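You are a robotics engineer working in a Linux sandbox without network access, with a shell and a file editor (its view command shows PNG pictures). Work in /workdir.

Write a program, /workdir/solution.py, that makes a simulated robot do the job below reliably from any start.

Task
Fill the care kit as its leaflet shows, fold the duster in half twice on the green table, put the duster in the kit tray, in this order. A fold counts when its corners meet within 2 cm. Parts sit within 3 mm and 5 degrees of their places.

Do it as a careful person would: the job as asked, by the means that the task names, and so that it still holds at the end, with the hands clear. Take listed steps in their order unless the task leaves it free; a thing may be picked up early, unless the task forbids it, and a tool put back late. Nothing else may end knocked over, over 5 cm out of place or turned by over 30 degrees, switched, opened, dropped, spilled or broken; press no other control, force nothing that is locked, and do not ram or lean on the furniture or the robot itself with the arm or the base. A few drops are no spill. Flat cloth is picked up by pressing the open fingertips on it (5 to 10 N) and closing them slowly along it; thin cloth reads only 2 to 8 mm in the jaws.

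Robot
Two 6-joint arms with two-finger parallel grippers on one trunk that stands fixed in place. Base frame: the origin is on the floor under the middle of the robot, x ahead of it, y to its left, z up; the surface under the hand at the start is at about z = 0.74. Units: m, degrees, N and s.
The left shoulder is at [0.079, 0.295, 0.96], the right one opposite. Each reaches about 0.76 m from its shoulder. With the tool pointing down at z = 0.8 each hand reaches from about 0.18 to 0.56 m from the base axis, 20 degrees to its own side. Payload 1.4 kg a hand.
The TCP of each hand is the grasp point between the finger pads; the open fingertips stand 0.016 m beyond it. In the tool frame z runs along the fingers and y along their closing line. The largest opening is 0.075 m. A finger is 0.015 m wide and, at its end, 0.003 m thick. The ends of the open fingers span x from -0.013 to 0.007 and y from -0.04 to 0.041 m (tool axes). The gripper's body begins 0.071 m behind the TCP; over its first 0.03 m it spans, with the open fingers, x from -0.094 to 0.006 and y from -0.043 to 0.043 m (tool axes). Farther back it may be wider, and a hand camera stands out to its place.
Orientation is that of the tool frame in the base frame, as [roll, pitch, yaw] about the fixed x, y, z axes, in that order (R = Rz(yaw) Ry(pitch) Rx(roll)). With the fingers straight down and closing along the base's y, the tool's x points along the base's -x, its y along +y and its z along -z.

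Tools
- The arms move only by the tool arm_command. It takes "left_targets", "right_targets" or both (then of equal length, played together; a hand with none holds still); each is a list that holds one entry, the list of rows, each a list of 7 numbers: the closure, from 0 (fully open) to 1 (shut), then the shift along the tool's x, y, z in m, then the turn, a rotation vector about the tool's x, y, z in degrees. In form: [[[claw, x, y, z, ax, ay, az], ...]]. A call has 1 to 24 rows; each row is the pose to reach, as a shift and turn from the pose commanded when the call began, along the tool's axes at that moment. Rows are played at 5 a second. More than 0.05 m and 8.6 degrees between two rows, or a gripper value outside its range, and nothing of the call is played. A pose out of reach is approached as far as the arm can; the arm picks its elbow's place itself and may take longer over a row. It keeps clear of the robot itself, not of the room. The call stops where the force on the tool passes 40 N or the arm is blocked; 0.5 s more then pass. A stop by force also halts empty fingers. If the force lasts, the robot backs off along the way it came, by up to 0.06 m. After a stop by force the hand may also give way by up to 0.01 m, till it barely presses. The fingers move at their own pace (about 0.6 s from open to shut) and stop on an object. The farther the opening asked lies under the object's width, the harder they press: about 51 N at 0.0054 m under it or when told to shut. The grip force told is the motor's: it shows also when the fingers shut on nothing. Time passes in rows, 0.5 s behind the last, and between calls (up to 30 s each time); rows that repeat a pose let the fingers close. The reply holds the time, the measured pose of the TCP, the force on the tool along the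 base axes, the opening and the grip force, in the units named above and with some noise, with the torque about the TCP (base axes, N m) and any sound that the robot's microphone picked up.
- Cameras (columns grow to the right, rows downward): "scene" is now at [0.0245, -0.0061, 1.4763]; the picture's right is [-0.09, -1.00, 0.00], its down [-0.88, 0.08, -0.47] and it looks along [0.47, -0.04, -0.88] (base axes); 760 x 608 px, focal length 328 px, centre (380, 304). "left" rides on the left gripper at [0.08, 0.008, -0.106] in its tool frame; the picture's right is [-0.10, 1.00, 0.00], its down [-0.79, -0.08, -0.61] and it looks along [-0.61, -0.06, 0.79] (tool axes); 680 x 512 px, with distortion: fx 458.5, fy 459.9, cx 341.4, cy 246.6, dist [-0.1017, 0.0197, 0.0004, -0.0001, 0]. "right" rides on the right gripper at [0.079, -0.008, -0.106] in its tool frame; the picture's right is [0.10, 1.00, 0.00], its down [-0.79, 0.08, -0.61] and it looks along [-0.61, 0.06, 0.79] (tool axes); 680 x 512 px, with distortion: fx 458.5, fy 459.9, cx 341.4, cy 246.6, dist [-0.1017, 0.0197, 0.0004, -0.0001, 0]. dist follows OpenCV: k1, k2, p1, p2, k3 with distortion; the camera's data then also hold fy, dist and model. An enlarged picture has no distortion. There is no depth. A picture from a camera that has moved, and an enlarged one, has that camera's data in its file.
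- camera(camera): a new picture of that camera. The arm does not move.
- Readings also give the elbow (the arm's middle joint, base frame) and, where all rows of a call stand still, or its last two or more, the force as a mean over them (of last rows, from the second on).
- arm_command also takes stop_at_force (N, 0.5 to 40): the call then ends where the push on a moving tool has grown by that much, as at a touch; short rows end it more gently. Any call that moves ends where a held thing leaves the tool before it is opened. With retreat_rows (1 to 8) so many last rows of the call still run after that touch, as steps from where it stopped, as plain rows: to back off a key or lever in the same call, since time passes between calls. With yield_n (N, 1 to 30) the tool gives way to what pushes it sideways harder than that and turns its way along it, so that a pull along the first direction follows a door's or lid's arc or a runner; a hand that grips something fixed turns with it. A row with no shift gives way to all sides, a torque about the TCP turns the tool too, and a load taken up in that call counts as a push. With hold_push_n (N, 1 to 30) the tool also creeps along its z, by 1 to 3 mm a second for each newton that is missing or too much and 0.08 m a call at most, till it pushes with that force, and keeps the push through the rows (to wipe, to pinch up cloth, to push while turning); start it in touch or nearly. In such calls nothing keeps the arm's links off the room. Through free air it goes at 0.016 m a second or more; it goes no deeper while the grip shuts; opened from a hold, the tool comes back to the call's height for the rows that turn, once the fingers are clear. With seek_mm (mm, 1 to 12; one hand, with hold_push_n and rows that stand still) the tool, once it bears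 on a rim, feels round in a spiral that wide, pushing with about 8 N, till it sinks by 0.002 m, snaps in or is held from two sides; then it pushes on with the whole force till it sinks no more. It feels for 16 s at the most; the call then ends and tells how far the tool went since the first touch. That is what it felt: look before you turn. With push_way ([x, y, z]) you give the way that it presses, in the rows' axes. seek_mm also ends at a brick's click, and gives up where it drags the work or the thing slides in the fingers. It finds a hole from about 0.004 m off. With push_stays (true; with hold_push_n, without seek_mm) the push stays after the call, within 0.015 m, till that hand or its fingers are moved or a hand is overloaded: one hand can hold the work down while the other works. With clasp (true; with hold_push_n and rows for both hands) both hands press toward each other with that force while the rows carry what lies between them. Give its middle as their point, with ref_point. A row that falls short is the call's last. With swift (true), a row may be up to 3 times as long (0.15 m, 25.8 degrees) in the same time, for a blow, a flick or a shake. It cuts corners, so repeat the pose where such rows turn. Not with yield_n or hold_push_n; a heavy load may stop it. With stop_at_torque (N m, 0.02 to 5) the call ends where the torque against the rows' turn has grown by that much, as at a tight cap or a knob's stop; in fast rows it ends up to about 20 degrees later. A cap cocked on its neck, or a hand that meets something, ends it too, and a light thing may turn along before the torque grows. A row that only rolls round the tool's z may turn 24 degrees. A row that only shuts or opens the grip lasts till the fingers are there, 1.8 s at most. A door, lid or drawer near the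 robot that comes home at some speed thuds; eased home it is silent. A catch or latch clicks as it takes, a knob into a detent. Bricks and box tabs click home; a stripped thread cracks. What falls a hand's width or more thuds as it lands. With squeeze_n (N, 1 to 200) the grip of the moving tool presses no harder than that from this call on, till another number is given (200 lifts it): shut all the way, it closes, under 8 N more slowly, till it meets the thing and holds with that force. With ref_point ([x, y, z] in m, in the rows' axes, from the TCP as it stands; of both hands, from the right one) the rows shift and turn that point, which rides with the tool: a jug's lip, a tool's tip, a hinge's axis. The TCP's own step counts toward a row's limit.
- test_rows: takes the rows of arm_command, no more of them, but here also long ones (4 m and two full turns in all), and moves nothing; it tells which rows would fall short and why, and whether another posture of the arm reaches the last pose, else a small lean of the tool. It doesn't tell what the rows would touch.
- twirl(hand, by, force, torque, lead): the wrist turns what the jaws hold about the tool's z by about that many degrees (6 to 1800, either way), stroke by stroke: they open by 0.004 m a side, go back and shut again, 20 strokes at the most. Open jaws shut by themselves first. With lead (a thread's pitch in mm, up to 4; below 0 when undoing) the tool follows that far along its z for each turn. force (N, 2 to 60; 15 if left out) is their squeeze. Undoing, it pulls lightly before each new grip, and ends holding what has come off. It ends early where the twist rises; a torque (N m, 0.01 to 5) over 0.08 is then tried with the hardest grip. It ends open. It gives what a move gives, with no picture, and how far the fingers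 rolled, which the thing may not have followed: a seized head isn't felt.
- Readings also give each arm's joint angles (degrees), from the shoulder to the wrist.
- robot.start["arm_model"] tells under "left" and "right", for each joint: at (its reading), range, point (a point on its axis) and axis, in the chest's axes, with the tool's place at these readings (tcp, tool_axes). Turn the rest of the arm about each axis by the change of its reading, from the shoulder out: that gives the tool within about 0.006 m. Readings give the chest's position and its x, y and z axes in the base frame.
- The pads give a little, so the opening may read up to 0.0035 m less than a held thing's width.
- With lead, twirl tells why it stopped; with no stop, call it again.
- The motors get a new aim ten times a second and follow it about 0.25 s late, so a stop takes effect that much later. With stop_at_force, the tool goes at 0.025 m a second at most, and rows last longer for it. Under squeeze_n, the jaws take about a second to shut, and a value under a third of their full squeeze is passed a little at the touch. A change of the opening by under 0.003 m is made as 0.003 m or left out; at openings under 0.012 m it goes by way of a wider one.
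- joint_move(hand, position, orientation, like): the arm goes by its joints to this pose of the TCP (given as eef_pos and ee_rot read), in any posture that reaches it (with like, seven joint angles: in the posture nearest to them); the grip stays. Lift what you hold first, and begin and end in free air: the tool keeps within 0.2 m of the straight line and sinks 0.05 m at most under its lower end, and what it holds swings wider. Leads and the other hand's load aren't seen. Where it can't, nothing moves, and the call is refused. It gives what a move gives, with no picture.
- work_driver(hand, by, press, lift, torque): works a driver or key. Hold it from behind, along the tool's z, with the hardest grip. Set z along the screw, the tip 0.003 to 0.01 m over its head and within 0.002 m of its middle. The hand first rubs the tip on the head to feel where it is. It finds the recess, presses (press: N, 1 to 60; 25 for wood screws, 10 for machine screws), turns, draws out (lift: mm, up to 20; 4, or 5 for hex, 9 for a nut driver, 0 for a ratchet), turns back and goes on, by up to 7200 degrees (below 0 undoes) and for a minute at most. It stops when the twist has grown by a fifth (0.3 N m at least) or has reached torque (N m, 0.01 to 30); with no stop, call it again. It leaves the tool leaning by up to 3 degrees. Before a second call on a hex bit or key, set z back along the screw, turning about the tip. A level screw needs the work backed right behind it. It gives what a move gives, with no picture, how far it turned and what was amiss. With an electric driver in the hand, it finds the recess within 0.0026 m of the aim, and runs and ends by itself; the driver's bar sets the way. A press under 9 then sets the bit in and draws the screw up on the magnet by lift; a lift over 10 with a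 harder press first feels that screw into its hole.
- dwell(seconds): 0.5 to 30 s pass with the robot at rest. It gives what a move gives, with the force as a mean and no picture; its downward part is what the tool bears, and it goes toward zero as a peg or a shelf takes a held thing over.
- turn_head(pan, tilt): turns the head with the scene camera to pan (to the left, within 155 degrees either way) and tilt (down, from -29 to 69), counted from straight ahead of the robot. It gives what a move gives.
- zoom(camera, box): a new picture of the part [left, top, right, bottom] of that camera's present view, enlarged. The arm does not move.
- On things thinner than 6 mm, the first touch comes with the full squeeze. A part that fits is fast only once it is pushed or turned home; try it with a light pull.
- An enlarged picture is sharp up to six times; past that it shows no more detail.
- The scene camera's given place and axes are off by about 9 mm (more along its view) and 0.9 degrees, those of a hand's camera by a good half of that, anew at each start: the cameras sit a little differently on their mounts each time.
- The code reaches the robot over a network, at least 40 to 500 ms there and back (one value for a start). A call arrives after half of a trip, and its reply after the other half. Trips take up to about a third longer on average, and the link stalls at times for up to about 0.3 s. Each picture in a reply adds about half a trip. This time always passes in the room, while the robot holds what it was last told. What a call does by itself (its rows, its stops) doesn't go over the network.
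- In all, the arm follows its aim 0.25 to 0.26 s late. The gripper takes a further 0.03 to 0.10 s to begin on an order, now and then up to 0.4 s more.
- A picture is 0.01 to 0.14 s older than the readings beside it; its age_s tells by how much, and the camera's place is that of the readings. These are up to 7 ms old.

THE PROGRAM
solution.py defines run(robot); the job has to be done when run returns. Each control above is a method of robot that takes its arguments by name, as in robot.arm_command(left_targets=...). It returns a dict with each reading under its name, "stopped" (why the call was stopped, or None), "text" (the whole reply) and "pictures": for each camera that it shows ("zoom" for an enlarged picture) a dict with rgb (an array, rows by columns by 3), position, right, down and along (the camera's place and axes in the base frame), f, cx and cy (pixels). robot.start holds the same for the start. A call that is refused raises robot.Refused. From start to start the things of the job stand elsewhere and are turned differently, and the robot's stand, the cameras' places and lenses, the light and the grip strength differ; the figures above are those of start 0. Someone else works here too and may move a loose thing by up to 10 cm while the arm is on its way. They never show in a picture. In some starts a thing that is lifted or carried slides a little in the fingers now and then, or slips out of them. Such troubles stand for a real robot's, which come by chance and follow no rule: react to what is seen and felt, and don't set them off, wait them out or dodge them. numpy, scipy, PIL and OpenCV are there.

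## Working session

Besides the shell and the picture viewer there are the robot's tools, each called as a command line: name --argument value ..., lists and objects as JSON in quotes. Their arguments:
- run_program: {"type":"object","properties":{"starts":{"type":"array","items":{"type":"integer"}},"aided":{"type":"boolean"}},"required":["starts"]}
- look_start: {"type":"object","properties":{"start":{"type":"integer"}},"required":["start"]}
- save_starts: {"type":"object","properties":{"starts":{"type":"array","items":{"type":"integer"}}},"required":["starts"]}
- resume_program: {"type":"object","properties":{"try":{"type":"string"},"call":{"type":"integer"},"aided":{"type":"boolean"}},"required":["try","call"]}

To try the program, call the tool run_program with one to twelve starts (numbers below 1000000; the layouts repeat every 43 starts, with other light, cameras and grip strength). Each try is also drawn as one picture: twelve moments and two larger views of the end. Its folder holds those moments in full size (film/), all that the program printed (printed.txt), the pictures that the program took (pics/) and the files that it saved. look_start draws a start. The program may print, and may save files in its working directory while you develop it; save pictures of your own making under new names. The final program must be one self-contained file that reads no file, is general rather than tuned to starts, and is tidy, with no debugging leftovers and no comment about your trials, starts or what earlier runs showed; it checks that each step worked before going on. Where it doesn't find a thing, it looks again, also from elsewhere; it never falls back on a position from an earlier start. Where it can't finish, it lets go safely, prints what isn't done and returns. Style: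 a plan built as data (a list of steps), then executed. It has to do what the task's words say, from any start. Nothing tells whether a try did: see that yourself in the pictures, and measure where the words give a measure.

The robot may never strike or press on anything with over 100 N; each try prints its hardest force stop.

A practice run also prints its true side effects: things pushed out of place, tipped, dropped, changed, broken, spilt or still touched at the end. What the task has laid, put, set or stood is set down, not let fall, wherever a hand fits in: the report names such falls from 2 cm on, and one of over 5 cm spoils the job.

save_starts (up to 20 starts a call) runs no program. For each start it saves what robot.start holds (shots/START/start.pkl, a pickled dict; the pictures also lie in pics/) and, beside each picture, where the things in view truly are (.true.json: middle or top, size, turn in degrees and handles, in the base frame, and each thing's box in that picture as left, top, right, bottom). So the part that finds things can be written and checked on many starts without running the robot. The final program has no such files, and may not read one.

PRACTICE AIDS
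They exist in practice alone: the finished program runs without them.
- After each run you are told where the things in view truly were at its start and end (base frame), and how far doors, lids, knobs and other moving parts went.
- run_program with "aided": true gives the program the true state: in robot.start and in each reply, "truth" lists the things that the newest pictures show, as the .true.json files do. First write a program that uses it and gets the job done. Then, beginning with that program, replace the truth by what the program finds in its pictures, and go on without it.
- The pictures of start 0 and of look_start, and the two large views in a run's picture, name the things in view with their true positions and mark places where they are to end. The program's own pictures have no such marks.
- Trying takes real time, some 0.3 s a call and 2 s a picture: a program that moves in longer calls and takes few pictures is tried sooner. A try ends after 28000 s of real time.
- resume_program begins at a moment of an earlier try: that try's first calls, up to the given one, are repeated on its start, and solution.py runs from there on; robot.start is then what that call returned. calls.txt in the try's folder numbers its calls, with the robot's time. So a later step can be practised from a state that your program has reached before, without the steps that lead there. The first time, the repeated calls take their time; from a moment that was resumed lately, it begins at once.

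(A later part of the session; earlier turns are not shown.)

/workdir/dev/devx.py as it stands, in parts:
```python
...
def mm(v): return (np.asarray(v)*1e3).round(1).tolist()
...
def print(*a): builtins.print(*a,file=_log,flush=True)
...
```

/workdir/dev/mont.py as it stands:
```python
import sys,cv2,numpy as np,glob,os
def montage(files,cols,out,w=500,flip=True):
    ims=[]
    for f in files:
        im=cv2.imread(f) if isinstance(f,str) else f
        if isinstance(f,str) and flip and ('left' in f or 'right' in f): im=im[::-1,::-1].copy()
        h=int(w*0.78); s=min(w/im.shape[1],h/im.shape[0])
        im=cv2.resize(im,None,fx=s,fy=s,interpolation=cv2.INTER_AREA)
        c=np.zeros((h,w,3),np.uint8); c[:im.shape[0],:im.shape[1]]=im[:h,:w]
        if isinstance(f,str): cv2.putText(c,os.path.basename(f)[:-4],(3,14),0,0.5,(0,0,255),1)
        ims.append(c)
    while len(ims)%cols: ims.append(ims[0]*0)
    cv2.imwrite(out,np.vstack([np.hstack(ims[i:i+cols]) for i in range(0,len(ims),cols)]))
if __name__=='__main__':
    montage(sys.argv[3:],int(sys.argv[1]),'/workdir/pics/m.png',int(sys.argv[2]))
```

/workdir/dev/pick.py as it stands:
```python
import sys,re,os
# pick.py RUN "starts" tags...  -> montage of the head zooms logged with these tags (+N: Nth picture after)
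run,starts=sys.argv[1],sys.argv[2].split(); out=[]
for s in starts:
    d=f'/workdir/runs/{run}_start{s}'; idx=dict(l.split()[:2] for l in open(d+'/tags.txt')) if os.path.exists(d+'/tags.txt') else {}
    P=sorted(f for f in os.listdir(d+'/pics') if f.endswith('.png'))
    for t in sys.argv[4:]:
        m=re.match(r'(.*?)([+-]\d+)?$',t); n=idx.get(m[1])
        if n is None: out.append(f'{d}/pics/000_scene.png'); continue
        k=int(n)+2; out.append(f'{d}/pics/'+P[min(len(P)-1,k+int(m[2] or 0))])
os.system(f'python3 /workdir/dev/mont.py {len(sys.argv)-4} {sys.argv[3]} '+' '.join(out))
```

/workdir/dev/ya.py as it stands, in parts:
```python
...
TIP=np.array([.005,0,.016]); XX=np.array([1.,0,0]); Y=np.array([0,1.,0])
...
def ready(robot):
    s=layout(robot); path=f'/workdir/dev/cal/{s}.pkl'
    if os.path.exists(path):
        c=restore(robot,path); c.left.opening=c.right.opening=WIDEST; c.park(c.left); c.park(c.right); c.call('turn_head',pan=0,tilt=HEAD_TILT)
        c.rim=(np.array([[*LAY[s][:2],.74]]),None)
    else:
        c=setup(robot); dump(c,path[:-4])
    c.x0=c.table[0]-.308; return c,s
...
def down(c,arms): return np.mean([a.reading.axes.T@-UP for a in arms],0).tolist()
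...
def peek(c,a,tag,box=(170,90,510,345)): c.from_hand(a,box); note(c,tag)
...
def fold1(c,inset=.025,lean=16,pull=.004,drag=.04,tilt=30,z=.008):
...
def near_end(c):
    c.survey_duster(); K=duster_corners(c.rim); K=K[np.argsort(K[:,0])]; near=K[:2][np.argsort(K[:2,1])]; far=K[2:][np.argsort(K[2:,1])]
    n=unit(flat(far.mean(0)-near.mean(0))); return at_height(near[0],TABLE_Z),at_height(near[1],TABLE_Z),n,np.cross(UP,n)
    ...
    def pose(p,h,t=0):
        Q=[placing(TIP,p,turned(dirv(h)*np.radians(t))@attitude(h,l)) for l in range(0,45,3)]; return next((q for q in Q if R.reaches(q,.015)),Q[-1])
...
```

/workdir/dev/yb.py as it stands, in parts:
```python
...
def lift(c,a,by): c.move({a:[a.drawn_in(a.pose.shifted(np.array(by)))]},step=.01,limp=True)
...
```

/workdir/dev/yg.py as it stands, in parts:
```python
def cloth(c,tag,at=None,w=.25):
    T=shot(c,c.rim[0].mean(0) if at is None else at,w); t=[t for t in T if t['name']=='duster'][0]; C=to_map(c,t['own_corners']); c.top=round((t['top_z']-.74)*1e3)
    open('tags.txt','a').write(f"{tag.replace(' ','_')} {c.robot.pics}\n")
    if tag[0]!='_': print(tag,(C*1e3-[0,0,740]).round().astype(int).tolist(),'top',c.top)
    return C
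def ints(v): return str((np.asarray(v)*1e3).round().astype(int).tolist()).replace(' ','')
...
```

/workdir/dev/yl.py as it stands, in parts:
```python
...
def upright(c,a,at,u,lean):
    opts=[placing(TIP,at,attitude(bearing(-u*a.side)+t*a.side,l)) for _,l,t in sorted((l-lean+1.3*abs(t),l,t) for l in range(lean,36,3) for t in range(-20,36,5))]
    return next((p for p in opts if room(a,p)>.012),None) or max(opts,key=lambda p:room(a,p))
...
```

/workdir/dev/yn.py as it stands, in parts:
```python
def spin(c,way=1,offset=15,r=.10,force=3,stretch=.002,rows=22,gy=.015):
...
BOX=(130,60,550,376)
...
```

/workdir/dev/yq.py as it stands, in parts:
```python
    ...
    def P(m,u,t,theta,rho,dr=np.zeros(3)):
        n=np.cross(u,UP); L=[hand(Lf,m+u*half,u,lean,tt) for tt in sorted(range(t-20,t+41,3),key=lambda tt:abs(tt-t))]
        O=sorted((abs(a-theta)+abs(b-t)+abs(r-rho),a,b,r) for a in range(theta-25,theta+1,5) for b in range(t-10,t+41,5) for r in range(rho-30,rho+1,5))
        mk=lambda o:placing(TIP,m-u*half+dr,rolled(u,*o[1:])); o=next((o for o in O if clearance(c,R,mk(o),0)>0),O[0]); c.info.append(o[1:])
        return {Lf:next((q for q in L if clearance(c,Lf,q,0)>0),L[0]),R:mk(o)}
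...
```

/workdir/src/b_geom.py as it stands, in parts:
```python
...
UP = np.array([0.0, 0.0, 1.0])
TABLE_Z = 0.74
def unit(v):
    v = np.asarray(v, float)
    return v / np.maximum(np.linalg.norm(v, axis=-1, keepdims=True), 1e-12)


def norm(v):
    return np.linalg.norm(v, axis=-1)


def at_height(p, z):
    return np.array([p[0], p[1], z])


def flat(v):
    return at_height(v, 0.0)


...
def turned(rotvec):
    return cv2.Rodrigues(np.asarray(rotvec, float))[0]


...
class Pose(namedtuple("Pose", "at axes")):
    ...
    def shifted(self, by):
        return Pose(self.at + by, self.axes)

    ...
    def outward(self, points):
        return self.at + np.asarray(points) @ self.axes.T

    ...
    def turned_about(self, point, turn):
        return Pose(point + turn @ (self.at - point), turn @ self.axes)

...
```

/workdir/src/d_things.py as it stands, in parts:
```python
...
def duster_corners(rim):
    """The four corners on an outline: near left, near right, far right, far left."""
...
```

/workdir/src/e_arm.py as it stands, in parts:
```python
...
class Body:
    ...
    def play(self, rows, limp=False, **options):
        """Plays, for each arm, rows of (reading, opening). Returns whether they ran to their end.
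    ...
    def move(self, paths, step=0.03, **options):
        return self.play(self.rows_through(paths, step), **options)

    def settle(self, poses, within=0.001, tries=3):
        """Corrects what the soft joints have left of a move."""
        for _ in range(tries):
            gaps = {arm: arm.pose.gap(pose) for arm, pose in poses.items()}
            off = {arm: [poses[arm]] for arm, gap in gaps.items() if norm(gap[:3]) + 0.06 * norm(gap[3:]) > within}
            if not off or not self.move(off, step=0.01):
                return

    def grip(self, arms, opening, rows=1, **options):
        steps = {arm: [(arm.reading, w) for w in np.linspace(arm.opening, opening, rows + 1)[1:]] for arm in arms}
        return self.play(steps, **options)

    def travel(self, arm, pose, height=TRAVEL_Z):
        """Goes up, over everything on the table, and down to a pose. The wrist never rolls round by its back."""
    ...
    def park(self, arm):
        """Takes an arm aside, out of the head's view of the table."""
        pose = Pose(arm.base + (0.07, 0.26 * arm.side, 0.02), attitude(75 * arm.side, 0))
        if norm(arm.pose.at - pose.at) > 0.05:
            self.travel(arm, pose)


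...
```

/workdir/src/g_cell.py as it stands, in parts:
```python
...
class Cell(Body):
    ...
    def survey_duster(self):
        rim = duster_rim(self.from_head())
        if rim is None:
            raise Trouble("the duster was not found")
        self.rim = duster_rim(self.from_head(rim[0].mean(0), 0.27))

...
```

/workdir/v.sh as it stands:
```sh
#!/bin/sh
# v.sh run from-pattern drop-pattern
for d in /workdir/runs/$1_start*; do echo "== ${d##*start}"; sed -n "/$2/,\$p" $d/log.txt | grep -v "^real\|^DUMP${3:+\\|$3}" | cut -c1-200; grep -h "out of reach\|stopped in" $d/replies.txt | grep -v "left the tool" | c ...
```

View /workdir/pics/m.png

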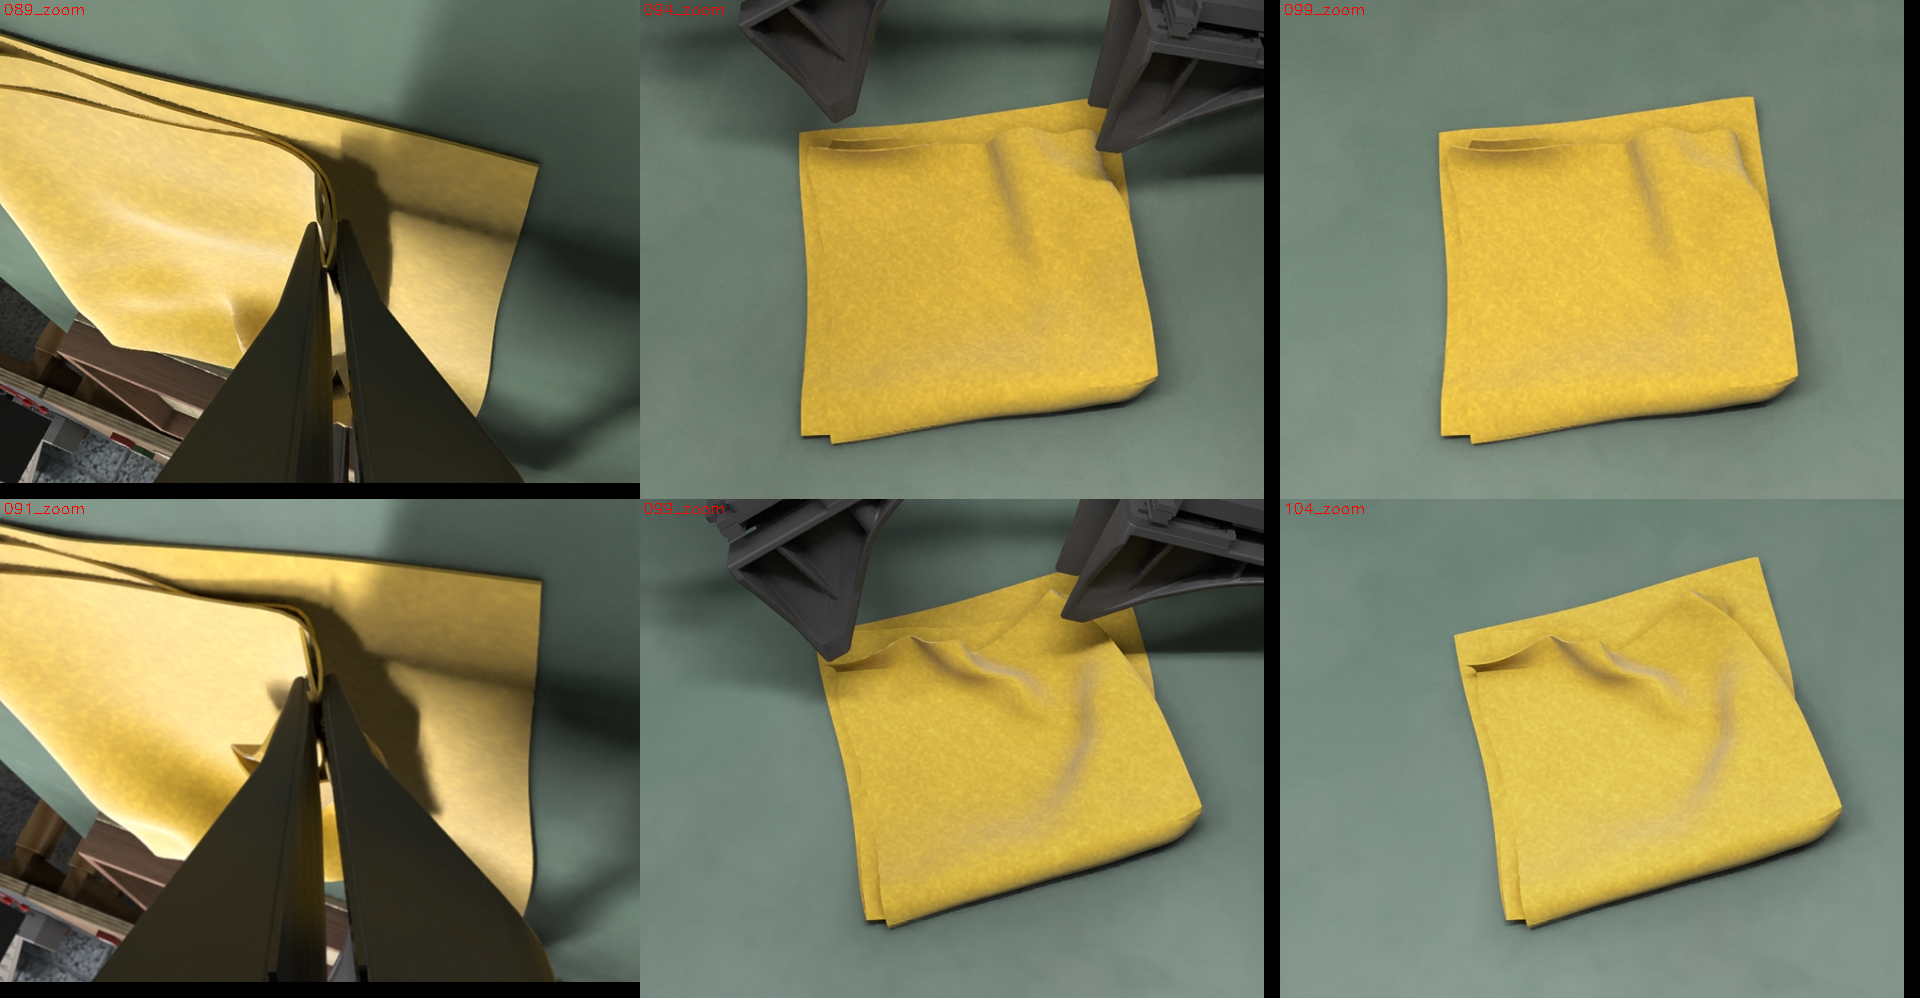

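```bash
cd /workdir && grep -h "back\|lifted\|VAR" runs/051_start*/log.txt | cut -c1-170 | head -40; for r in 036 037 038 039 040; do echo RUN $r; grep -h "VAR\|^fold2\|^open\|^laid\|END" runs/${r}_start*/log.txt | cut -c1-150 | head -30; done
```

```text
VAR {'w': 0.038}
  lifted OK [[2,5,15],[2,-1,19]] far [-15,-20] [(2.2, 21), (3.0, 22)]
  back [2,-15,-19,12] far pair [1,2] z [18,10]
  lifted LOST [[1,14,-2],[2,17,25]] far [-1,-1] [(2.7, 19), (3.0, 25)]
  back [5,-1,-2,-2] far pair [0,3] z [1,9]
VAR {'w': 0.035}
  lifted OK [[0,13,6],[-1,6,1]] far [-16,-23] [(2.2, 16), (2.6, 30)]
  back [17,-16,-23,15] far pair [-1,6] z [8,11]
  lifted OK [[0,10,10],[1,1,23]] far [-3,-2] [(3.0, 15), (8.5, 44)]
  back [13,-3,-2,5] far pair [0,5] z [4,16]
VAR {'w': 0.041, 'force': 6}
  lifted OK [[0,14,1],[0,12,5]] far [-17,-20] [(3.4, 37), (2.5, 27)]
  back [-9,-16,-18,3] far pair [4,0] z [1,2]
  lifted OK [[1,20,3],[0,19,7]] far [-9,-11] [(3.2, 56), (3.2, 23)]
  back [12,-10,-14,-5] far pair [0,2] z [2,3]
VAR {'w': 0.038, 'force': 7}
  lifted OK [[0,14,-4],[0,9,4]] far [-16,-23] [(2.0, 19), (2.9, 26)]
  back [-10,-16,-23,4] far pair [-2,8] z [12,3]
  lifted OK [[2,13,14],[11,22,10]] far [-21,-22] [(2.6, 12), (2.8, 60)]
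  back [1,-20,-20,7] far pair [-2,7] z [13,19]
VAR {'w': 0.041}
  lifted OK [[1,12,2],[2,4,10]] far [-18,-22] [(2.1, 37), (2.1, 18)]
  back [0,-17,-22,14] far pair [1,2] z [8,11]
  lifted OK [[0,21,11],[2,-3,23]] far [-8,-13] [(2.3, 10), (2.3, 17)]
  back [-1,-8,-13,3] far pair [-4,6] z [2,24]
VAR {'w': 0.038, 'a0': -0.007, 'force': 9}
  lifted OK [[1,3,13],[2,5,14]] far [-16,-18] [(2.1, 22), (3.3, 13)]
  back [1,-16,-17,7] far pair [4,2] z [14,16]
  lifted LOST [[3,13,12],[3,0,31]] far [-2,-2] [(1.8, 57), (2.7, 58)]
  back [-6,-2,-1,-12] far pair [5,3] z [9,11]
RUN 036
VAR {} {}
laid [[419, 93, 21], [456, 81, 1], [455, 84, 1], [423, 85, 27]] top 0.79 open 0.26
open [[460, 93, 9], [466, 78, 1], [465, 82, 2], [490, 74, 1]] top 0.788 open 0.27
fold2 [[486, 112, 3], [476, 85, 1], [475, 87, 1], [504, 104, 1]] top 0.763 open 0.3
  END SPREAD 34.7 far T-B [-1.1, 3.0] held T-B [18.1, -7.7] held-far [20.1, 21.8]
VAR {'sweep': 'direct', 'ts': 15, 'zs': 0.008} {'pin': True, 'gap': -0.001}
laid [[413, 67, 8], [443, 59, 1], [443, 64, 1], [414, 60, 7]] top 0.772 open 0.25
fold2 [[527, 59, 8], [512, 60, 1], [512, 65, 1], [532, 66, 11]] top 0.788 open 0.27
  END SPREAD 23.2 far T-B [0.0, 5.0] held T-B [5.0, 7.0] held-far [17.5, -0.1]
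VAR {'sweep': 'direct', 'ts': 0} {'reach': 0.035}
laid [[300, -33, 15], [356, -37, 18], [345, -58, 6], [314, -35, 15]] top 0.785 open 0.24
fold2 [[308, -18, 30], [385, -66, 16], [408, -85, 6], [311, -28, 13]] top 0.783 open 0.29
  END SPREAD 122.5 far T-B [23.2, -18.7] held T-B [3.1, -10.0] held-far [-86.6, 52.6]
VAR {'zs': 0.003, 'ts': -45} {'gap': -0.001, 'theta': 48}
laid [[426, 83, 8], [454, 75, 1], [457, 77, 1], [425, 76, 7]] top 0.787 open 0.25
open [[452, 78, 7], [454, 75, 1], [457, 77, 2], [481, 72, 13]] top 0.787 open 0.27
fold2 [[509, 82, 7], [491, 72, 1], [494, 75, 1], [523, 74, 12]] top 0.767 open 0.27
  END SPREAD 33.9 far T-B [3.0, 3.0] held T-B [14.0, -8.0] held-far [23.5, 4.5]
VAR {'zs': 0.009} {'pin': True, 'reach': 0.035, 'theta': 48}
laid [[330, 12, 9], [441, 81, 1], [443, 82, 2], [418, 82, 15]] top 0.772 open 0.27
open [[336, 17, 8], [451, 78, 1], [454, 79, 2], [445, 84, 12]] top 0.774 open 0.27
fold2 [[397, 46, 3], [509, 45, 1], [512, 45, 2], [508, 52, 10]] top 0.767 open 0.27
  END SPREAD 115.0 far T-B [3.0, 0.0] held T-B [111.0, 6.7] held-far [-58.0, 3.6]
VAR {'ts': 0, 'ws': 0, 'zs': 0.006} {'pin': True}
laid [[420, 76, 9], [453, 70, 1], [447, 75, 2], [427, 70, 24]] top 0.776 open 0.26
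open [[420, 77, 15], [453, 70, 1], [447, 75, 1], [447, 61, 27]] top 0.777 open 0.26
fold2 [[492, 74, 4], [483, 74, 1], [476, 78, 2], [510, 70, 1]] top 0.78 open 0.26
  END SPREAD 34.9 far T-B [-7.0, 4.0] held T-B [18.0, -4.1] held-far [21.5, -4.1]
RUN 037
VAR {} {}
laid [[387, 21, 24], [424, 8, 1], [430, 7, 1], [389, 24, 26]] top 0.772 open 0.28
fold2 [[402, -9, 6], [464, -1, 1], [471, -4, 1], [426, -7, 25]] top 0.778 open 0.27
  END SPREAD 69.4 far T-B [7.0, -3.1] held T-B [24.0, 2.8] held-far [-53.5, -5.6]
VAR {'ws': 0.012} {'force': 7}
laid [[310, -89, 20], [405, -98, 1], [478, 211, 1], [435, 100, 11]] top 0.799 open 0.47
fold2 [[357, -100, 9], [400, -103, 1], [494, 198, 1], [489, 47, 17]] top 0.776 open 0.46
  END SPREAD 328.1 far T-B [94.1, 301.0] held T-B [132.0, 147.0] held-far [-24.0, -74.0]
VAR {'tilt': -20, 'ts': -20} {'frac': 0.65}
laid [[263, 108, 1], [573, 97, 1], [580, 96, 1], [266, 107, 2]] top 0.756 open 0.52
fold2 [[302, 123, 1], [614, 96, 1], [613, 94, 9], [335, 152, 1]] top 0.762 open 0.54
  END SPREAD 312.8 far T-B [-1.0, -2.0] held T-B [32.4, 29.6] held-far [-295.0, 42.5]
VAR {'tilt': 10, 'ts': 20, 'zs': 0.005} {'w': 0.065}
laid [[297, 92, 1], [616, 55, 1], [619, 57, 2], [298, 84, 2]] top 0.757 open 0.51
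fold2 [[301, 94, 1], [620, 55, 1], [623, 56, 2], [302, 87, 2]] top 0.757 open 0.52
  END SPREAD 324.5 far T-B [3.0, 1.0] held T-B [1.0, -7.0] held-far [-320.3, 34.7]
VAR {'again': 0.006} {'w': 0.038}
laid [[451, 112, 16], [502, 106, 1], [505, 112, 1], [452, 104, 17]] top 0.786 open 0.26
fold2 [[605, 63, 13], [611, 69, 1], [617, 72, 2], [597, 58, 17]] top 0.783 open 0.27
  END SPREAD 28.7 far T-B [6.0, 2.9] held T-B [-8.0, -4.9] held-far [-13.1, -9.9]
VAR {'zs': 0.005} {'w': 0.055}
laid [[276, 91, -5], [528, -57, 1], [657, 200, 1], [340, 263, 1]] top 0.765 open 0.77
fold2 [[296, 85, 1], [562, -84, 1], [680, 211, 1], [360, 254, 1]] top 0.764 open 0.82
  END SPREAD 403.6 far T-B [117.3, 294.5] held T-B [63.9, 168.8] held-far [-292.8, 105.9]
RUN 038
VAR {} {}
laid [[353, 61, 21], [394, 55, 1], [391, 60, 1], [353, 46, 28]] top 0.776 open 0.25
open [[317, 33, 4], [399, 40, 1], [397, 45, 1], [331, 37, 13]] top 0.777 open 0.23
fold2 [[332, 21, 5], [397, 61, 1], [393, 65, 1], [357, 36, 12]] top 0.774 open 0.24
  END SPREAD 76.8 far T-B [-4.1, 3.9] held T-B [25.7, 15.4] held-far [-50.4, -34.4]
VAR {} {'w': 0.055}
laid [[387, 104, 11], [440, 99, 1], [442, 101, 2], [390, 103, 16]] top 0.784 open 0.26
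open [[425, 88, 21], [442, 99, 1], [443, 100, 2], [430, 91, 21]] top 0.784 open 0.26
fold2 [[441, 91, 12], [442, 99, 1], [443, 101, 2], [443, 92, 13]] top 0.773 open 0.26
  END SPREAD 14.3 far T-B [1.0, 2.0] held T-B [2.0, 1.0] held-far [-0.4, -8.5]
VAR {} {'w': 0.038}
laid [[431, 104, 11], [475, 102, 1], [475, 102, 2], [433, 100, 15]] top 0.765 open 0.26
open [[473, 97, 15], [476, 99, 1], [476, 100, 2], [487, 85, 13]] top 0.766 open 0.27
fold2 [[478, 99, 10], [475, 99, 1], [476, 100, 2], [486, 85, 14]] top 0.761 open 0.27
  END SPREAD 22.0 far T-B [1.0, 1.0] held T-B [8.0, -14.0] held-far [6.5, -7.5]
VAR {} {'w': 0.065}
laid [[359, 110, 9], [415, 99, 1], [408, 112, 1], [368, 93, 29]] top 0.769 open 0.26
open [[347, 87, 6], [416, 93, 1], [411, 104, 1], [337, 87, 8]] top 0.773 open 0.27
fold2 [[477, 62, 8], [476, 64, 1], [475, 75, 2], [497, 47, 1]] top 0.782 open 0.27
  END SPREAD 36.2 far T-B [-0.9, 11.0] held T-B [20.8, -15.3] held-far [11.8, -15.1]
VAR {'direct': True, 'ts': -15, 'zs': 0.006} {'frac': 0.65}
laid [[440, 67, 13], [485, 60, 1], [486, 59, 1], [440, 65, 15]] top 0.769 open 0.25
fold2 [[476, 49, 5], [523, 63, 1], [527, 63, 1], [476, 49, 7]] top 0.77 open 0.25
  END SPREAD 53.0 far T-B [4.0, 0.0] held T-B [0.0, 0.0] held-far [-48.8, -13.6]
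VAR {'direct': True, 'ts': -15, 'zs': 0.006} {'force': 7}
laid [[406, 180, 10], [459, 182, 1], [461, 182, 2], [408, 176, 14]] top 0.77 open 0.27
fold2 [[515, 159, 18], [529, 181, 1], [531, 181, 2], [523, 160, 21]] top 0.775 open 0.26
  END SPREAD 31.6 far T-B [2.0, 0.0] held T-B [8.0, 1.1] held-far [-10.7, -21.6]
RUN 039
VAR {} {}
laid [[391, 65, 12], [440, 58, 1], [443, 58, 2], [393, 64, 15]] top 0.77 open 0.28
open [[380, 57, 12], [440, 59, 1], [443, 59, 2], [382, 50, 31]] top 0.78 open 0.28
fold2 [[407, 60, 20], [440, 59, 1], [443, 59, 2], [412, 59, 18]] top 0.761 open 0.28
  END SPREAD 40.3 far T-B [3.0, 0.1] held T-B [5.0, -0.9] held-far [-32.0, 1.0]
VAR {'static': 0, 'wo': 0.06} {'w': 0.042}
laid [[427, 114, 13], [468, 108, 1], [468, 111, 2], [429, 109, 16]] top 0.768 open 0.28
open [[439, 100, 14], [469, 104, 1], [470, 105, 2], [456, 89, 17]] top 0.784 open 0.27
fold2 [[456, 94, 19], [469, 104, 1], [470, 106, 2], [463, 86, 17]] top 0.773 open 0.27
  END SPREAD 26.0 far T-B [1.0, 2.0] held T-B [7.1, -8.0] held-far [-9.9, -15.1]
VAR {'tilt': 0} {'step': 0.007}
VAR {'tilt': -15, 'wo': 0.035} {'w': 0.06}
laid [[229, 110, 1], [547, 99, 1], [551, 101, 2], [233, 107, 2]] top 0.756 open 0.51
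open [[229, 110, 1], [547, 99, 1], [551, 101, 2], [233, 107, 2]] top 0.756 open 0.51
fold2 [[229, 110, 1], [547, 99, 1], [551, 101, 2], [233, 107, 2]] top 0.756 open 0.51
  END SPREAD 322.1 far T-B [4.0, 2.0] held T-B [4.0, -3.0] held-far [-317.9, 9.3]
VAR {'static': -1, 'wo': 0.03} {'frac': 0.65}
VAR {'zl': 0.02} {'force': 7}
RUN 040
VAR {} {}
laid [[397, 133, 13], [445, 122, 1], [450, 123, 2], [396, 126, 14]] top 0.773 open 0.28
open [[427, 92, 17], [447, 114, 1], [452, 114, 1], [429, 104, 17]] top 0.782 open 0.28
fold2 [[458, 108, 13], [468, 124, 1], [473, 124, 1], [460, 98, 18]] top 0.776 open 0.28
  END SPREAD 33.7 far T-B [5.0, 0.1] held T-B [2.2, -10.0] held-far [-11.1, -21.2]
VAR {'static': 0, 'back': 0.012} {'w': 0.04}
laid [[432, 168, 11], [474, 159, 1], [476, 159, 1], [433, 161, 15]] top 0.771 open 0.28
open [[467, 129, 19], [475, 153, 1], [477, 151, 1], [472, 127, 16]] top 0.765 open 0.29
fold2 [[489, 136, 16], [486, 159, 1], [489, 157, 1], [489, 132, 15]] top 0.763 open 0.27
  END SPREAD 30.6 far T-B [3.0, -2.0] held T-B [0.0, -4.0] held-far [1.7, -24.0]
VAR {'force': 12, 'back': 0.035} {'theta': 50}
laid [[470, 168, 10], [511, 169, 1], [512, 171, 2], [471, 163, 14]] top 0.769 open 0.27
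open [[494, 144, 18], [514, 163, 1], [515, 164, 2], [501, 145, 16]] top 0.773 open 0.27
fold2 [[514, 156, 13], [525, 163, 1], [528, 163, 2], [516, 150, 13]] top 0.775 open 0.26
  END SPREAD 20.8 far T-B [3.0, -0.0] held T-B [2.0, -6.0] held-far [-11.5, -10.0]
VAR {'tilt': -35} {'extra': 0.03}
laid [[321, 130, 11], [445, 158, 1], [438, 176, 1], [410, 161, 21]] top 0.768 open 0.29
open [[410, 155, 4], [448, 151, 1], [443, 166, 1], [430, 149, 12]] top 0.769 open 0.29
fold2 [[461, 157, 3], [490, 154, 1], [487, 167, 1], [475, 151, 12]] top 0.768 open 0.29
  END SPREAD 29.1 far T-B [-2.8, 13.0] held T-B [13.9, -5.2] held-far [-20.6, -6.8]
VAR {'static': 0.6} {'frac': 0.65, 'reach': 0.03}
laid [[485, 121, 17], [517, 121, 1], [531, 107, 1], [486, 118, 26]] top 0.774 open 0.27
open [[517, 94, 11], [517, 121, 1], [531, 107, 2], [518, 103, 7]] top 0.78 open 0.27
fold2 [[532, 111, 3], [535, 122, 1], [549, 111, 2], [536, 109, 3]] top 0.778 open 0.27
  END SPREAD 17.8 far T-B [14.1, -10.8] held T-B [4.0, -2.0] held-far [-7.9, -6.6]
VAR {'wo': 0.06} {'frac': 0.6}
laid [[301, 70, 1], [504, 206, 1], [510, 202, 1], [470, 198, 22]] top 0.779 open 0.3
open [[295, 70, 1], [504, 206, 1], [510, 202, 1], [485, 186, 5]] top 0.777 open 0.31
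fold2 [[299, 67, 1], [515, 200, 1], [520, 196, 1], [504, 191, 5]] top 0.773 open 0.31
  END SPREAD 256.1 far T-B [5.0, -3.9] held T-B [205.5, 123.6] held-far [-116.1, -69.0]
```

```bash
cd /workdir
cat > dev/yr.py <<'EOF'
def soft(c,a,p,w,force,shut,step=0.,n=XX):
    c.grip([a],w); p=p.turned_about(p.outward(TIP),turned(np.cross(n,UP)*step/w)).shifted(UP*step/2)
    if norm(a.pose.at-p.at)>.08: c.travel(a,p.shifted(-p.axes[:,2]*.04),height=.84)
    low={a:p.shifted(UP*.005)}; c.move({a:[p.shifted(UP*.02),low[a]]},step=.012); c.settle(low)
    ws=[w]*7+list(np.linspace(w,shut,int((w-shut)/.0036)+1)[1:])+[shut]*3
    c.play({a:[(a.reading,x) for x in ws]},limp=True,hold_push_n=force,push_way=down(c,[a])); return p
def probe(c,a,p,w,force,shut,tag,step=0.,n=XX,idx=[0,3],up=.06):
    M=p.outward(TIP); C=cloth(c,'_b'+tag,M,.2); soft(c,a,p,w,force,shut,step,n); P=a.pose; got=(mm(a.width),round(a.squeeze)); peek(c,a,'j'+tag)
    c.move({a:[P.shifted(UP*.02),P.shifted(UP*up+n*.02)]},step=.015,limp=True); D=cloth(c,'_u'+tag,M,.2); got2=(mm(a.width),round(a.squeeze))
    c.move({a:[P.shifted(UP*.02),P.shifted(UP*.005)]},step=.012,limp=True); c.grip([a],.045,6,limp=True); lift(c,a,UP*.03); peek(c,a,'o'+tag,BOX); lift(c,a,UP*.04+Y*.09*a.side)
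    E=cloth(c,'_e'+tag,M,.12); print(' ',tag,'shut',mm(shut),got,got2,'lifted z',ints(D[idx,2]-.74),'after',ints((E-C)[idx]),'top',c.top); return E
def experiment(robot):
    c,s=ready(robot); Lf=c.left
    if s in(0,8):
        c.survey_duster(); K=duster_corners(c.rim); n=unit(flat(K[3]-K[0])); u=np.cross(UP,n); O=at_height(K[0],TABLE_Z); shut=0 if s==0 else .002
        probe(c,Lf,upright(c,Lf,at_height(K.mean(0),TABLE_Z)+u*.13,u,16),.037,6,shut,'mid',n=n,idx=[0])
        c.park(Lf); c.survey_duster(); K=duster_corners(c.rim); O=at_height(K[0],TABLE_Z)
        probe(c,Lf,upright(c,Lf,O+n*.022-u*.015,u,16),.037,6,shut,'cor',n=n,idx=[0])
        c.park(Lf); c.survey_duster(); K=duster_corners(c.rim); O=at_height(K[1],TABLE_Z)
        probe(c,c.right,upright(c,c.right,O+n*.033+u*.015,u,16),.037,6,shut,'cor2',n=n,idx=[1]); return
    fold1(c); C=spin(c,1)
    for k,shut in enumerate({10:(.009,.006,.004,0),14:(.007,.005,.003,0),28:(.005,.004,0),29:(.004,.005,0)}[s]):
        c.park(Lf); Cl,O,n,u=near_end(c); probe(c,Lf,upright(c,Lf,O+n*(.0135)-u*.016,u,16),.041,8,shut,str(k),.0005,n)
EOF
./mk.sh dev/ya.py dev/yb.py dev/yd.py dev/yg.py dev/yi.py dev/yk.py dev/yl.py dev/yn.py dev/yp.py dev/yq.py dev/yr.py
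```

```text
(no output)
```

run_program --starts '[0,8,10,14,28,29]' --aided true

```text
start 0: the program ran to its end; ended at 99 s after 60 calls; force stops 0; side effects: none; picture: runs/058_start0/film.png
truly, at the start (base frame, m): polish tin middle [0.356, 0.335, 0.755], turned 120.0 degrees; oil bottle middle [0.445, 0.283, 0.779], turned 68.0 degrees; buffing brush middle [0.637, 0.288, 0.759], turned 42.0 degrees; filler stick middle [0.701, 0.227, 0.765], turned -64.0 degrees; filler stick middle [0.264, 0.264, 0.765], turned -78.0 degrees; duster middle [0.423, 0.032, 0.74], its own corners [[0.253, 0.196, 0.741], [0.262, -0.128, 0.741], [0.585, -0.125, 0.741], [0.576, 0.198, 0.741]], 100% lying open; green table top [0.535, -0.02, 0.74], turned -90.0 degrees; kit tray top [0.389, -0.286, 0.745], turned -90.0 degrees; kit tray middle [0.43, -0.286, 0.753], turned -90.0 degrees
truly, at the end (base frame, m): polish tin middle [0.356, 0.335, 0.755], turned 120.0 degrees; oil bottle middle [0.445, 0.283, 0.779], turned 68.0 degrees; buffing brush middle [0.637, 0.288, 0.759], turned 42.0 degrees; filler stick middle [0.701, 0.227, 0.765], turned -64.0 degrees; filler stick middle [0.264, 0.264, 0.765], turned -78.0 degrees; duster middle [0.418, 0.057, 0.742], its own corners [[0.287, 0.227, 0.741], [0.255, -0.064, 0.741], [0.555, -0.114, 0.741], [0.571, 0.209, 0.741]], 93% lying open; green table top [0.535, -0.02, 0.74], turned -90.0 degrees; kit tray middle [0.43, -0.286, 0.753], turned -90.0 degrees; care kit leaflet middle [0.737, -0.172, 0.873], turned -89.0 degrees

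start 8: the program ran to its end; ended at 102 s after 60 calls; force stops 0; side effects: none; picture: runs/058_start8/film.png
truly, at the start (base frame, m): polish tin middle [0.301, 0.248, 0.755], turned 179.0 degrees; oil bottle middle [0.621, 0.328, 0.779], turned 78.0 degrees; buffing brush middle [0.386, 0.275, 0.759], turned 40.0 degrees; filler stick middle [0.478, 0.333, 0.765], turned -32.0 degrees; filler stick middle [0.456, 0.285, 0.765], turned -167.0 degrees; duster middle [0.434, 0.024, 0.74], its own corners [[0.269, 0.193, 0.741], [0.268, -0.131, 0.741], [0.591, -0.137, 0.741], [0.592, 0.186, 0.741]], 100% lying open; green table top [0.535, -0.02, 0.74], turned -90.0 degrees; kit tray top [0.389, -0.286, 0.745], turned -90.0 degrees; kit tray middle [0.43, -0.286, 0.753], turned -90.0 degrees
truly, at the end (base frame, m): polish tin middle [0.301, 0.248, 0.755], turned 179.0 degrees; oil bottle middle [0.621, 0.328, 0.779], turned 78.0 degrees; buffing brush middle [0.386, 0.275, 0.759], turned 40.0 degrees; filler stick middle [0.478, 0.333, 0.765], turned -32.0 degrees; filler stick middle [0.456, 0.285, 0.765], turned -167.0 degrees; duster middle [0.434, 0.048, 0.743], its own corners [[0.348, 0.227, 0.741], [0.259, -0.053, 0.741], [0.563, -0.129, 0.741], [0.587, 0.193, 0.741]], 90% lying open; green table top [0.535, -0.02, 0.74], turned -90.0 degrees; kit tray middle [0.43, -0.286, 0.753], turned -90.0 degrees; care kit leaflet middle [0.736, -0.244, 0.873], turned -90.0 degrees

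start 10: the program ran to its end; ended at 208 s after 114 calls; force stops 0; side effects: none; picture: runs/058_start10/film.png
truly, at the start (base frame, m): polish tin middle [0.428, 0.342, 0.755], turned -80.0 degrees; oil bottle middle [0.648, 0.422, 0.779], turned -50.0 degrees; buffing brush middle [0.514, 0.308, 0.759], turned -131.0 degrees; filler stick middle [0.561, 0.388, 0.765], turned 73.0 degrees; filler stick middle [0.338, 0.396, 0.765], turned 82.0 degrees; duster middle [0.489, 0.084, 0.74], its own corners [[0.312, 0.242, 0.741], [0.333, -0.081, 0.741], [0.655, -0.067, 0.741], [0.635, 0.256, 0.741]], 100% lying open; green table top [0.585, 0.03, 0.74], turned -90.0 degrees; kit tray top [0.439, -0.236, 0.745], turned -90.0 degrees; kit tray middle [0.48, -0.236, 0.753], turned -90.0 degrees
truly, at the end (base frame, m): polish tin middle [0.428, 0.342, 0.755], turned -80.0 degrees; oil bottle middle [0.648, 0.422, 0.779], turned -50.0 degrees; buffing brush middle [0.514, 0.308, 0.759], turned -131.0 degrees; filler stick middle [0.561, 0.388, 0.765], turned 73.0 degrees; filler stick middle [0.338, 0.396, 0.765], turned 82.0 degrees; duster middle [0.448, 0.073, 0.743], its own corners [[0.311, 0.143, 0.743], [0.614, 0.129, 0.741], [0.583, 0.184, 0.741], [0.311, 0.132, 0.742]], 53% lying open; green table top [0.585, 0.03, 0.74], turned -90.0 degrees; kit tray top [0.439, -0.236, 0.745], turned -90.0 degrees

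start 14: the program ran to its end; ended at 203 s after 107 calls; force stops 0; side effects: none; picture: runs/058_start14/film.png
truly, at the start (base frame, m): polish tin middle [0.423, 0.418, 0.755], turned 28.0 degrees; oil bottle middle [0.679, 0.383, 0.779], turned -144.0 degrees; buffing brush middle [0.544, 0.39, 0.759], turned 39.0 degrees; filler stick middle [0.738, 0.304, 0.765], turned 170.0 degrees; filler stick middle [0.523, 0.318, 0.765], turned 159.0 degrees; duster middle [0.537, 0.109, 0.74], its own corners [[0.358, 0.264, 0.741], [0.383, -0.058, 0.741], [0.705, -0.04, 0.741], [0.68, 0.282, 0.741]], 100% lying open; green table top [0.635, 0.03, 0.74], turned -90.0 degrees; kit tray top [0.489, -0.236, 0.745], turned -90.0 degrees; kit tray middle [0.53, -0.236, 0.753], turned -90.0 degrees
truly, at the end (base frame, m): polish tin middle [0.423, 0.418, 0.755], turned 28.0 degrees; oil bottle middle [0.679, 0.383, 0.779], turned -144.0 degrees; buffing brush middle [0.544, 0.39, 0.759], turned 39.0 degrees; filler stick middle [0.738, 0.304, 0.765], turned 170.0 degrees; duster middle [0.507, 0.05, 0.742], its own corners [[0.367, 0.147, 0.741], [0.67, 0.106, 0.741], [0.673, 0.108, 0.742], [0.362, 0.138, 0.744]], 52% lying open; green table top [0.635, 0.03, 0.74], turned -90.0 degrees; kit tray top [0.489, -0.236, 0.745], turned -90.0 degrees

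start 28: the program ran to its end; ended at 179 s after 93 calls; force stops 0; side effects: none; picture: runs/058_start28/film.png
truly, at the start (base frame, m): polish tin middle [0.632, 0.287, 0.755], turned 166.0 degrees; oil bottle middle [0.336, 0.251, 0.779], turned -75.0 degrees; buffing brush middle [0.282, 0.401, 0.759], turned -177.0 degrees; filler stick middle [0.551, 0.331, 0.765], turned 133.0 degrees; filler stick middle [0.334, 0.373, 0.765], turned -18.0 degrees; duster middle [0.435, 0.049, 0.74], its own corners [[0.238, 0.181, 0.741], [0.303, -0.136, 0.741], [0.621, -0.077, 0.741], [0.556, 0.239, 0.741]], 100% lying open; green table top [0.535, -0.02, 0.74], turned -90.0 degrees; kit tray top [0.389, -0.286, 0.745], turned -90.0 degrees; kit tray middle [0.43, -0.286, 0.753], turned -90.0 degrees
truly, at the end (base frame, m): polish tin middle [0.632, 0.287, 0.755], turned 166.0 degrees; oil bottle middle [0.336, 0.251, 0.779], turned -75.0 degrees; buffing brush middle [0.282, 0.401, 0.759], turned -177.0 degrees; filler stick middle [0.551, 0.331, 0.765], turned 133.0 degrees; filler stick middle [0.334, 0.373, 0.765], turned -18.0 degrees; duster middle [0.429, 0.017, 0.743], its own corners [[0.278, 0.079, 0.741], [0.585, 0.087, 0.741], [0.575, 0.11, 0.741], [0.266, 0.075, 0.755]], 52% lying open; green table top [0.535, -0.02, 0.74], turned -90.0 degrees; kit tray top [0.389, -0.286, 0.745], turned -90.0 degrees

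start 29: the program ran to its end; ended at 171 s after 96 calls; force stops 0; side effects: none; picture: runs/058_start29/film.png
truly, at the start (base frame, m): polish tin middle [0.556, 0.252, 0.755], turned -106.0 degrees; oil bottle middle [0.402, 0.236, 0.779], turned -160.0 degrees; buffing brush middle [0.468, 0.302, 0.759], turned -52.0 degrees; filler stick middle [0.468, 0.389, 0.765], turned -61.0 degrees; filler stick middle [0.609, 0.331, 0.765], turned 7.0 degrees; duster middle [0.549, 0.019, 0.74], its own corners [[0.373, 0.178, 0.741], [0.391, -0.145, 0.741], [0.714, -0.133, 0.741], [0.696, 0.189, 0.741]], 100% lying open; green table top [0.635, -0.02, 0.74], turned -90.0 degrees; kit tray top [0.489, -0.286, 0.745], turned -90.0 degrees; kit tray middle [0.53, -0.286, 0.753], turned -90.0 degrees
truly, at the end (base frame, m): polish tin middle [0.556, 0.252, 0.755], turned -106.0 degrees; oil bottle middle [0.402, 0.236, 0.779], turned -160.0 degrees; buffing brush middle [0.468, 0.302, 0.759], turned -52.0 degrees; filler stick middle [0.468, 0.389, 0.765], turned -61.0 degrees; duster middle [0.515, 0.012, 0.742], its own corners [[0.385, 0.094, 0.742], [0.68, 0.066, 0.741], [0.66, 0.104, 0.741], [0.385, 0.09, 0.745]], 51% lying open; green table top [0.635, -0.02, 0.74], turned -90.0 degrees; kit tray top [0.489, -0.286, 0.745], turned -90.0 degrees
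```

```bash
cd /workdir && ./v.sh 058 "shut [0-9]" ; python3 dev/pick.py 058 "0 8" 320 jmid _emid jcor _ecor jcor2 _ecor2; cp pics/m.png pics/m1.png;  python3 dev/pick.py 058 "10 14 28 29" 320 j0 o0 j1 o1 j2 o2
```

```text
== 0
  mid shut 0.0 (1.8, 51) (1.8, 51) lifted z [1] after [[54,34,0]] top 22
  cor shut 0.0 (1.8, 51) (1.8, 51) lifted z [56] after [[16,-3,0]] top 29
  cor2 shut 0.0 (1.8, 31) (1.8, 31) lifted z [49] after [[0,-3,0]] top 16
== 10
  0 shut 9.0 (7.8, 3) (7.4, 1) lifted z [54,56] after [[-4,-1,0],[-5,-2,5]] top 16
  1 shut 6.0 (6.7, 0) (6.3, 0) lifted z [60,63] after [[0,2,0],[-5,0,-4]] top 16
  2 shut 4.0 (4.4, 7) (4.4, 6) lifted z [57,59] after [[-6,5,2],[-7,1,3]] top 20
  3 shut 0.0 (3.3, 17) (3.0, 14) lifted z [57,62] after [[-1,3,0],[3,4,-4]] top 18
== 14
  0 shut 7.0 (6.7, 1) (6.7, 1) lifted z [50,55] after [[-9,0,0],[-7,0,2]] top 16
  1 shut 5.0 (5.3, 4) (5.3, 3) lifted z [56,62] after [[-3,0,0],[-3,-1,0]] top 16
  2 shut 3.0 (4.3, 14) (4.2, 14) lifted z [53,56] after [[-7,2,0],[-9,0,0]] top 16
  3 shut 0.0 (3.2, 56) (3.2, 56) lifted z [53,57] after [[-1,1,0],[-7,0,0]] top 16
== 28
  0 shut 5.0 (4.2, 0) (4.2, 0) lifted z [9,12] after [[-10,-5,6],[-15,-1,7]] top 16
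  1 shut 4.0 (3.5, 3) (3.2, 1) lifted z [65,90] after [[9,3,2],[-11,-6,1]] top 16
  2 shut 0.0 (2.8, 23) (2.8, 22) lifted z [62,91] after [[-24,-9,-8],[-16,-4,5]] top 20
== 29
  0 shut 4.0 (4.9, 8) (4.9, 8) lifted z [58,60] after [[16,0,2],[7,2,8]] top 20
  1 shut 5.0 (4.7, 1) (4.7, 2) lifted z [57,66] after [[-4,6,-1],[-4,3,-2]] top 22
  2 shut 0.0 (3.1, 57) (3.1, 56) lifted z [53,54] after [[0,3,0],[6,5,-3]] top 18
== 8
  mid shut 2.0 (2.4, 3) (2.1, 3) lifted z [1] after [[66,34,0]] top 29
  cor shut 2.0 (2.7, 3) (2.4, 2) lifted z [57] after [[38,6,0]] top 27
  cor2 shut 2.0 (2.1, 4) (2.1, 4) lifted z [44] after [[-1,3,0]] top 25
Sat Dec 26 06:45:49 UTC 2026
```

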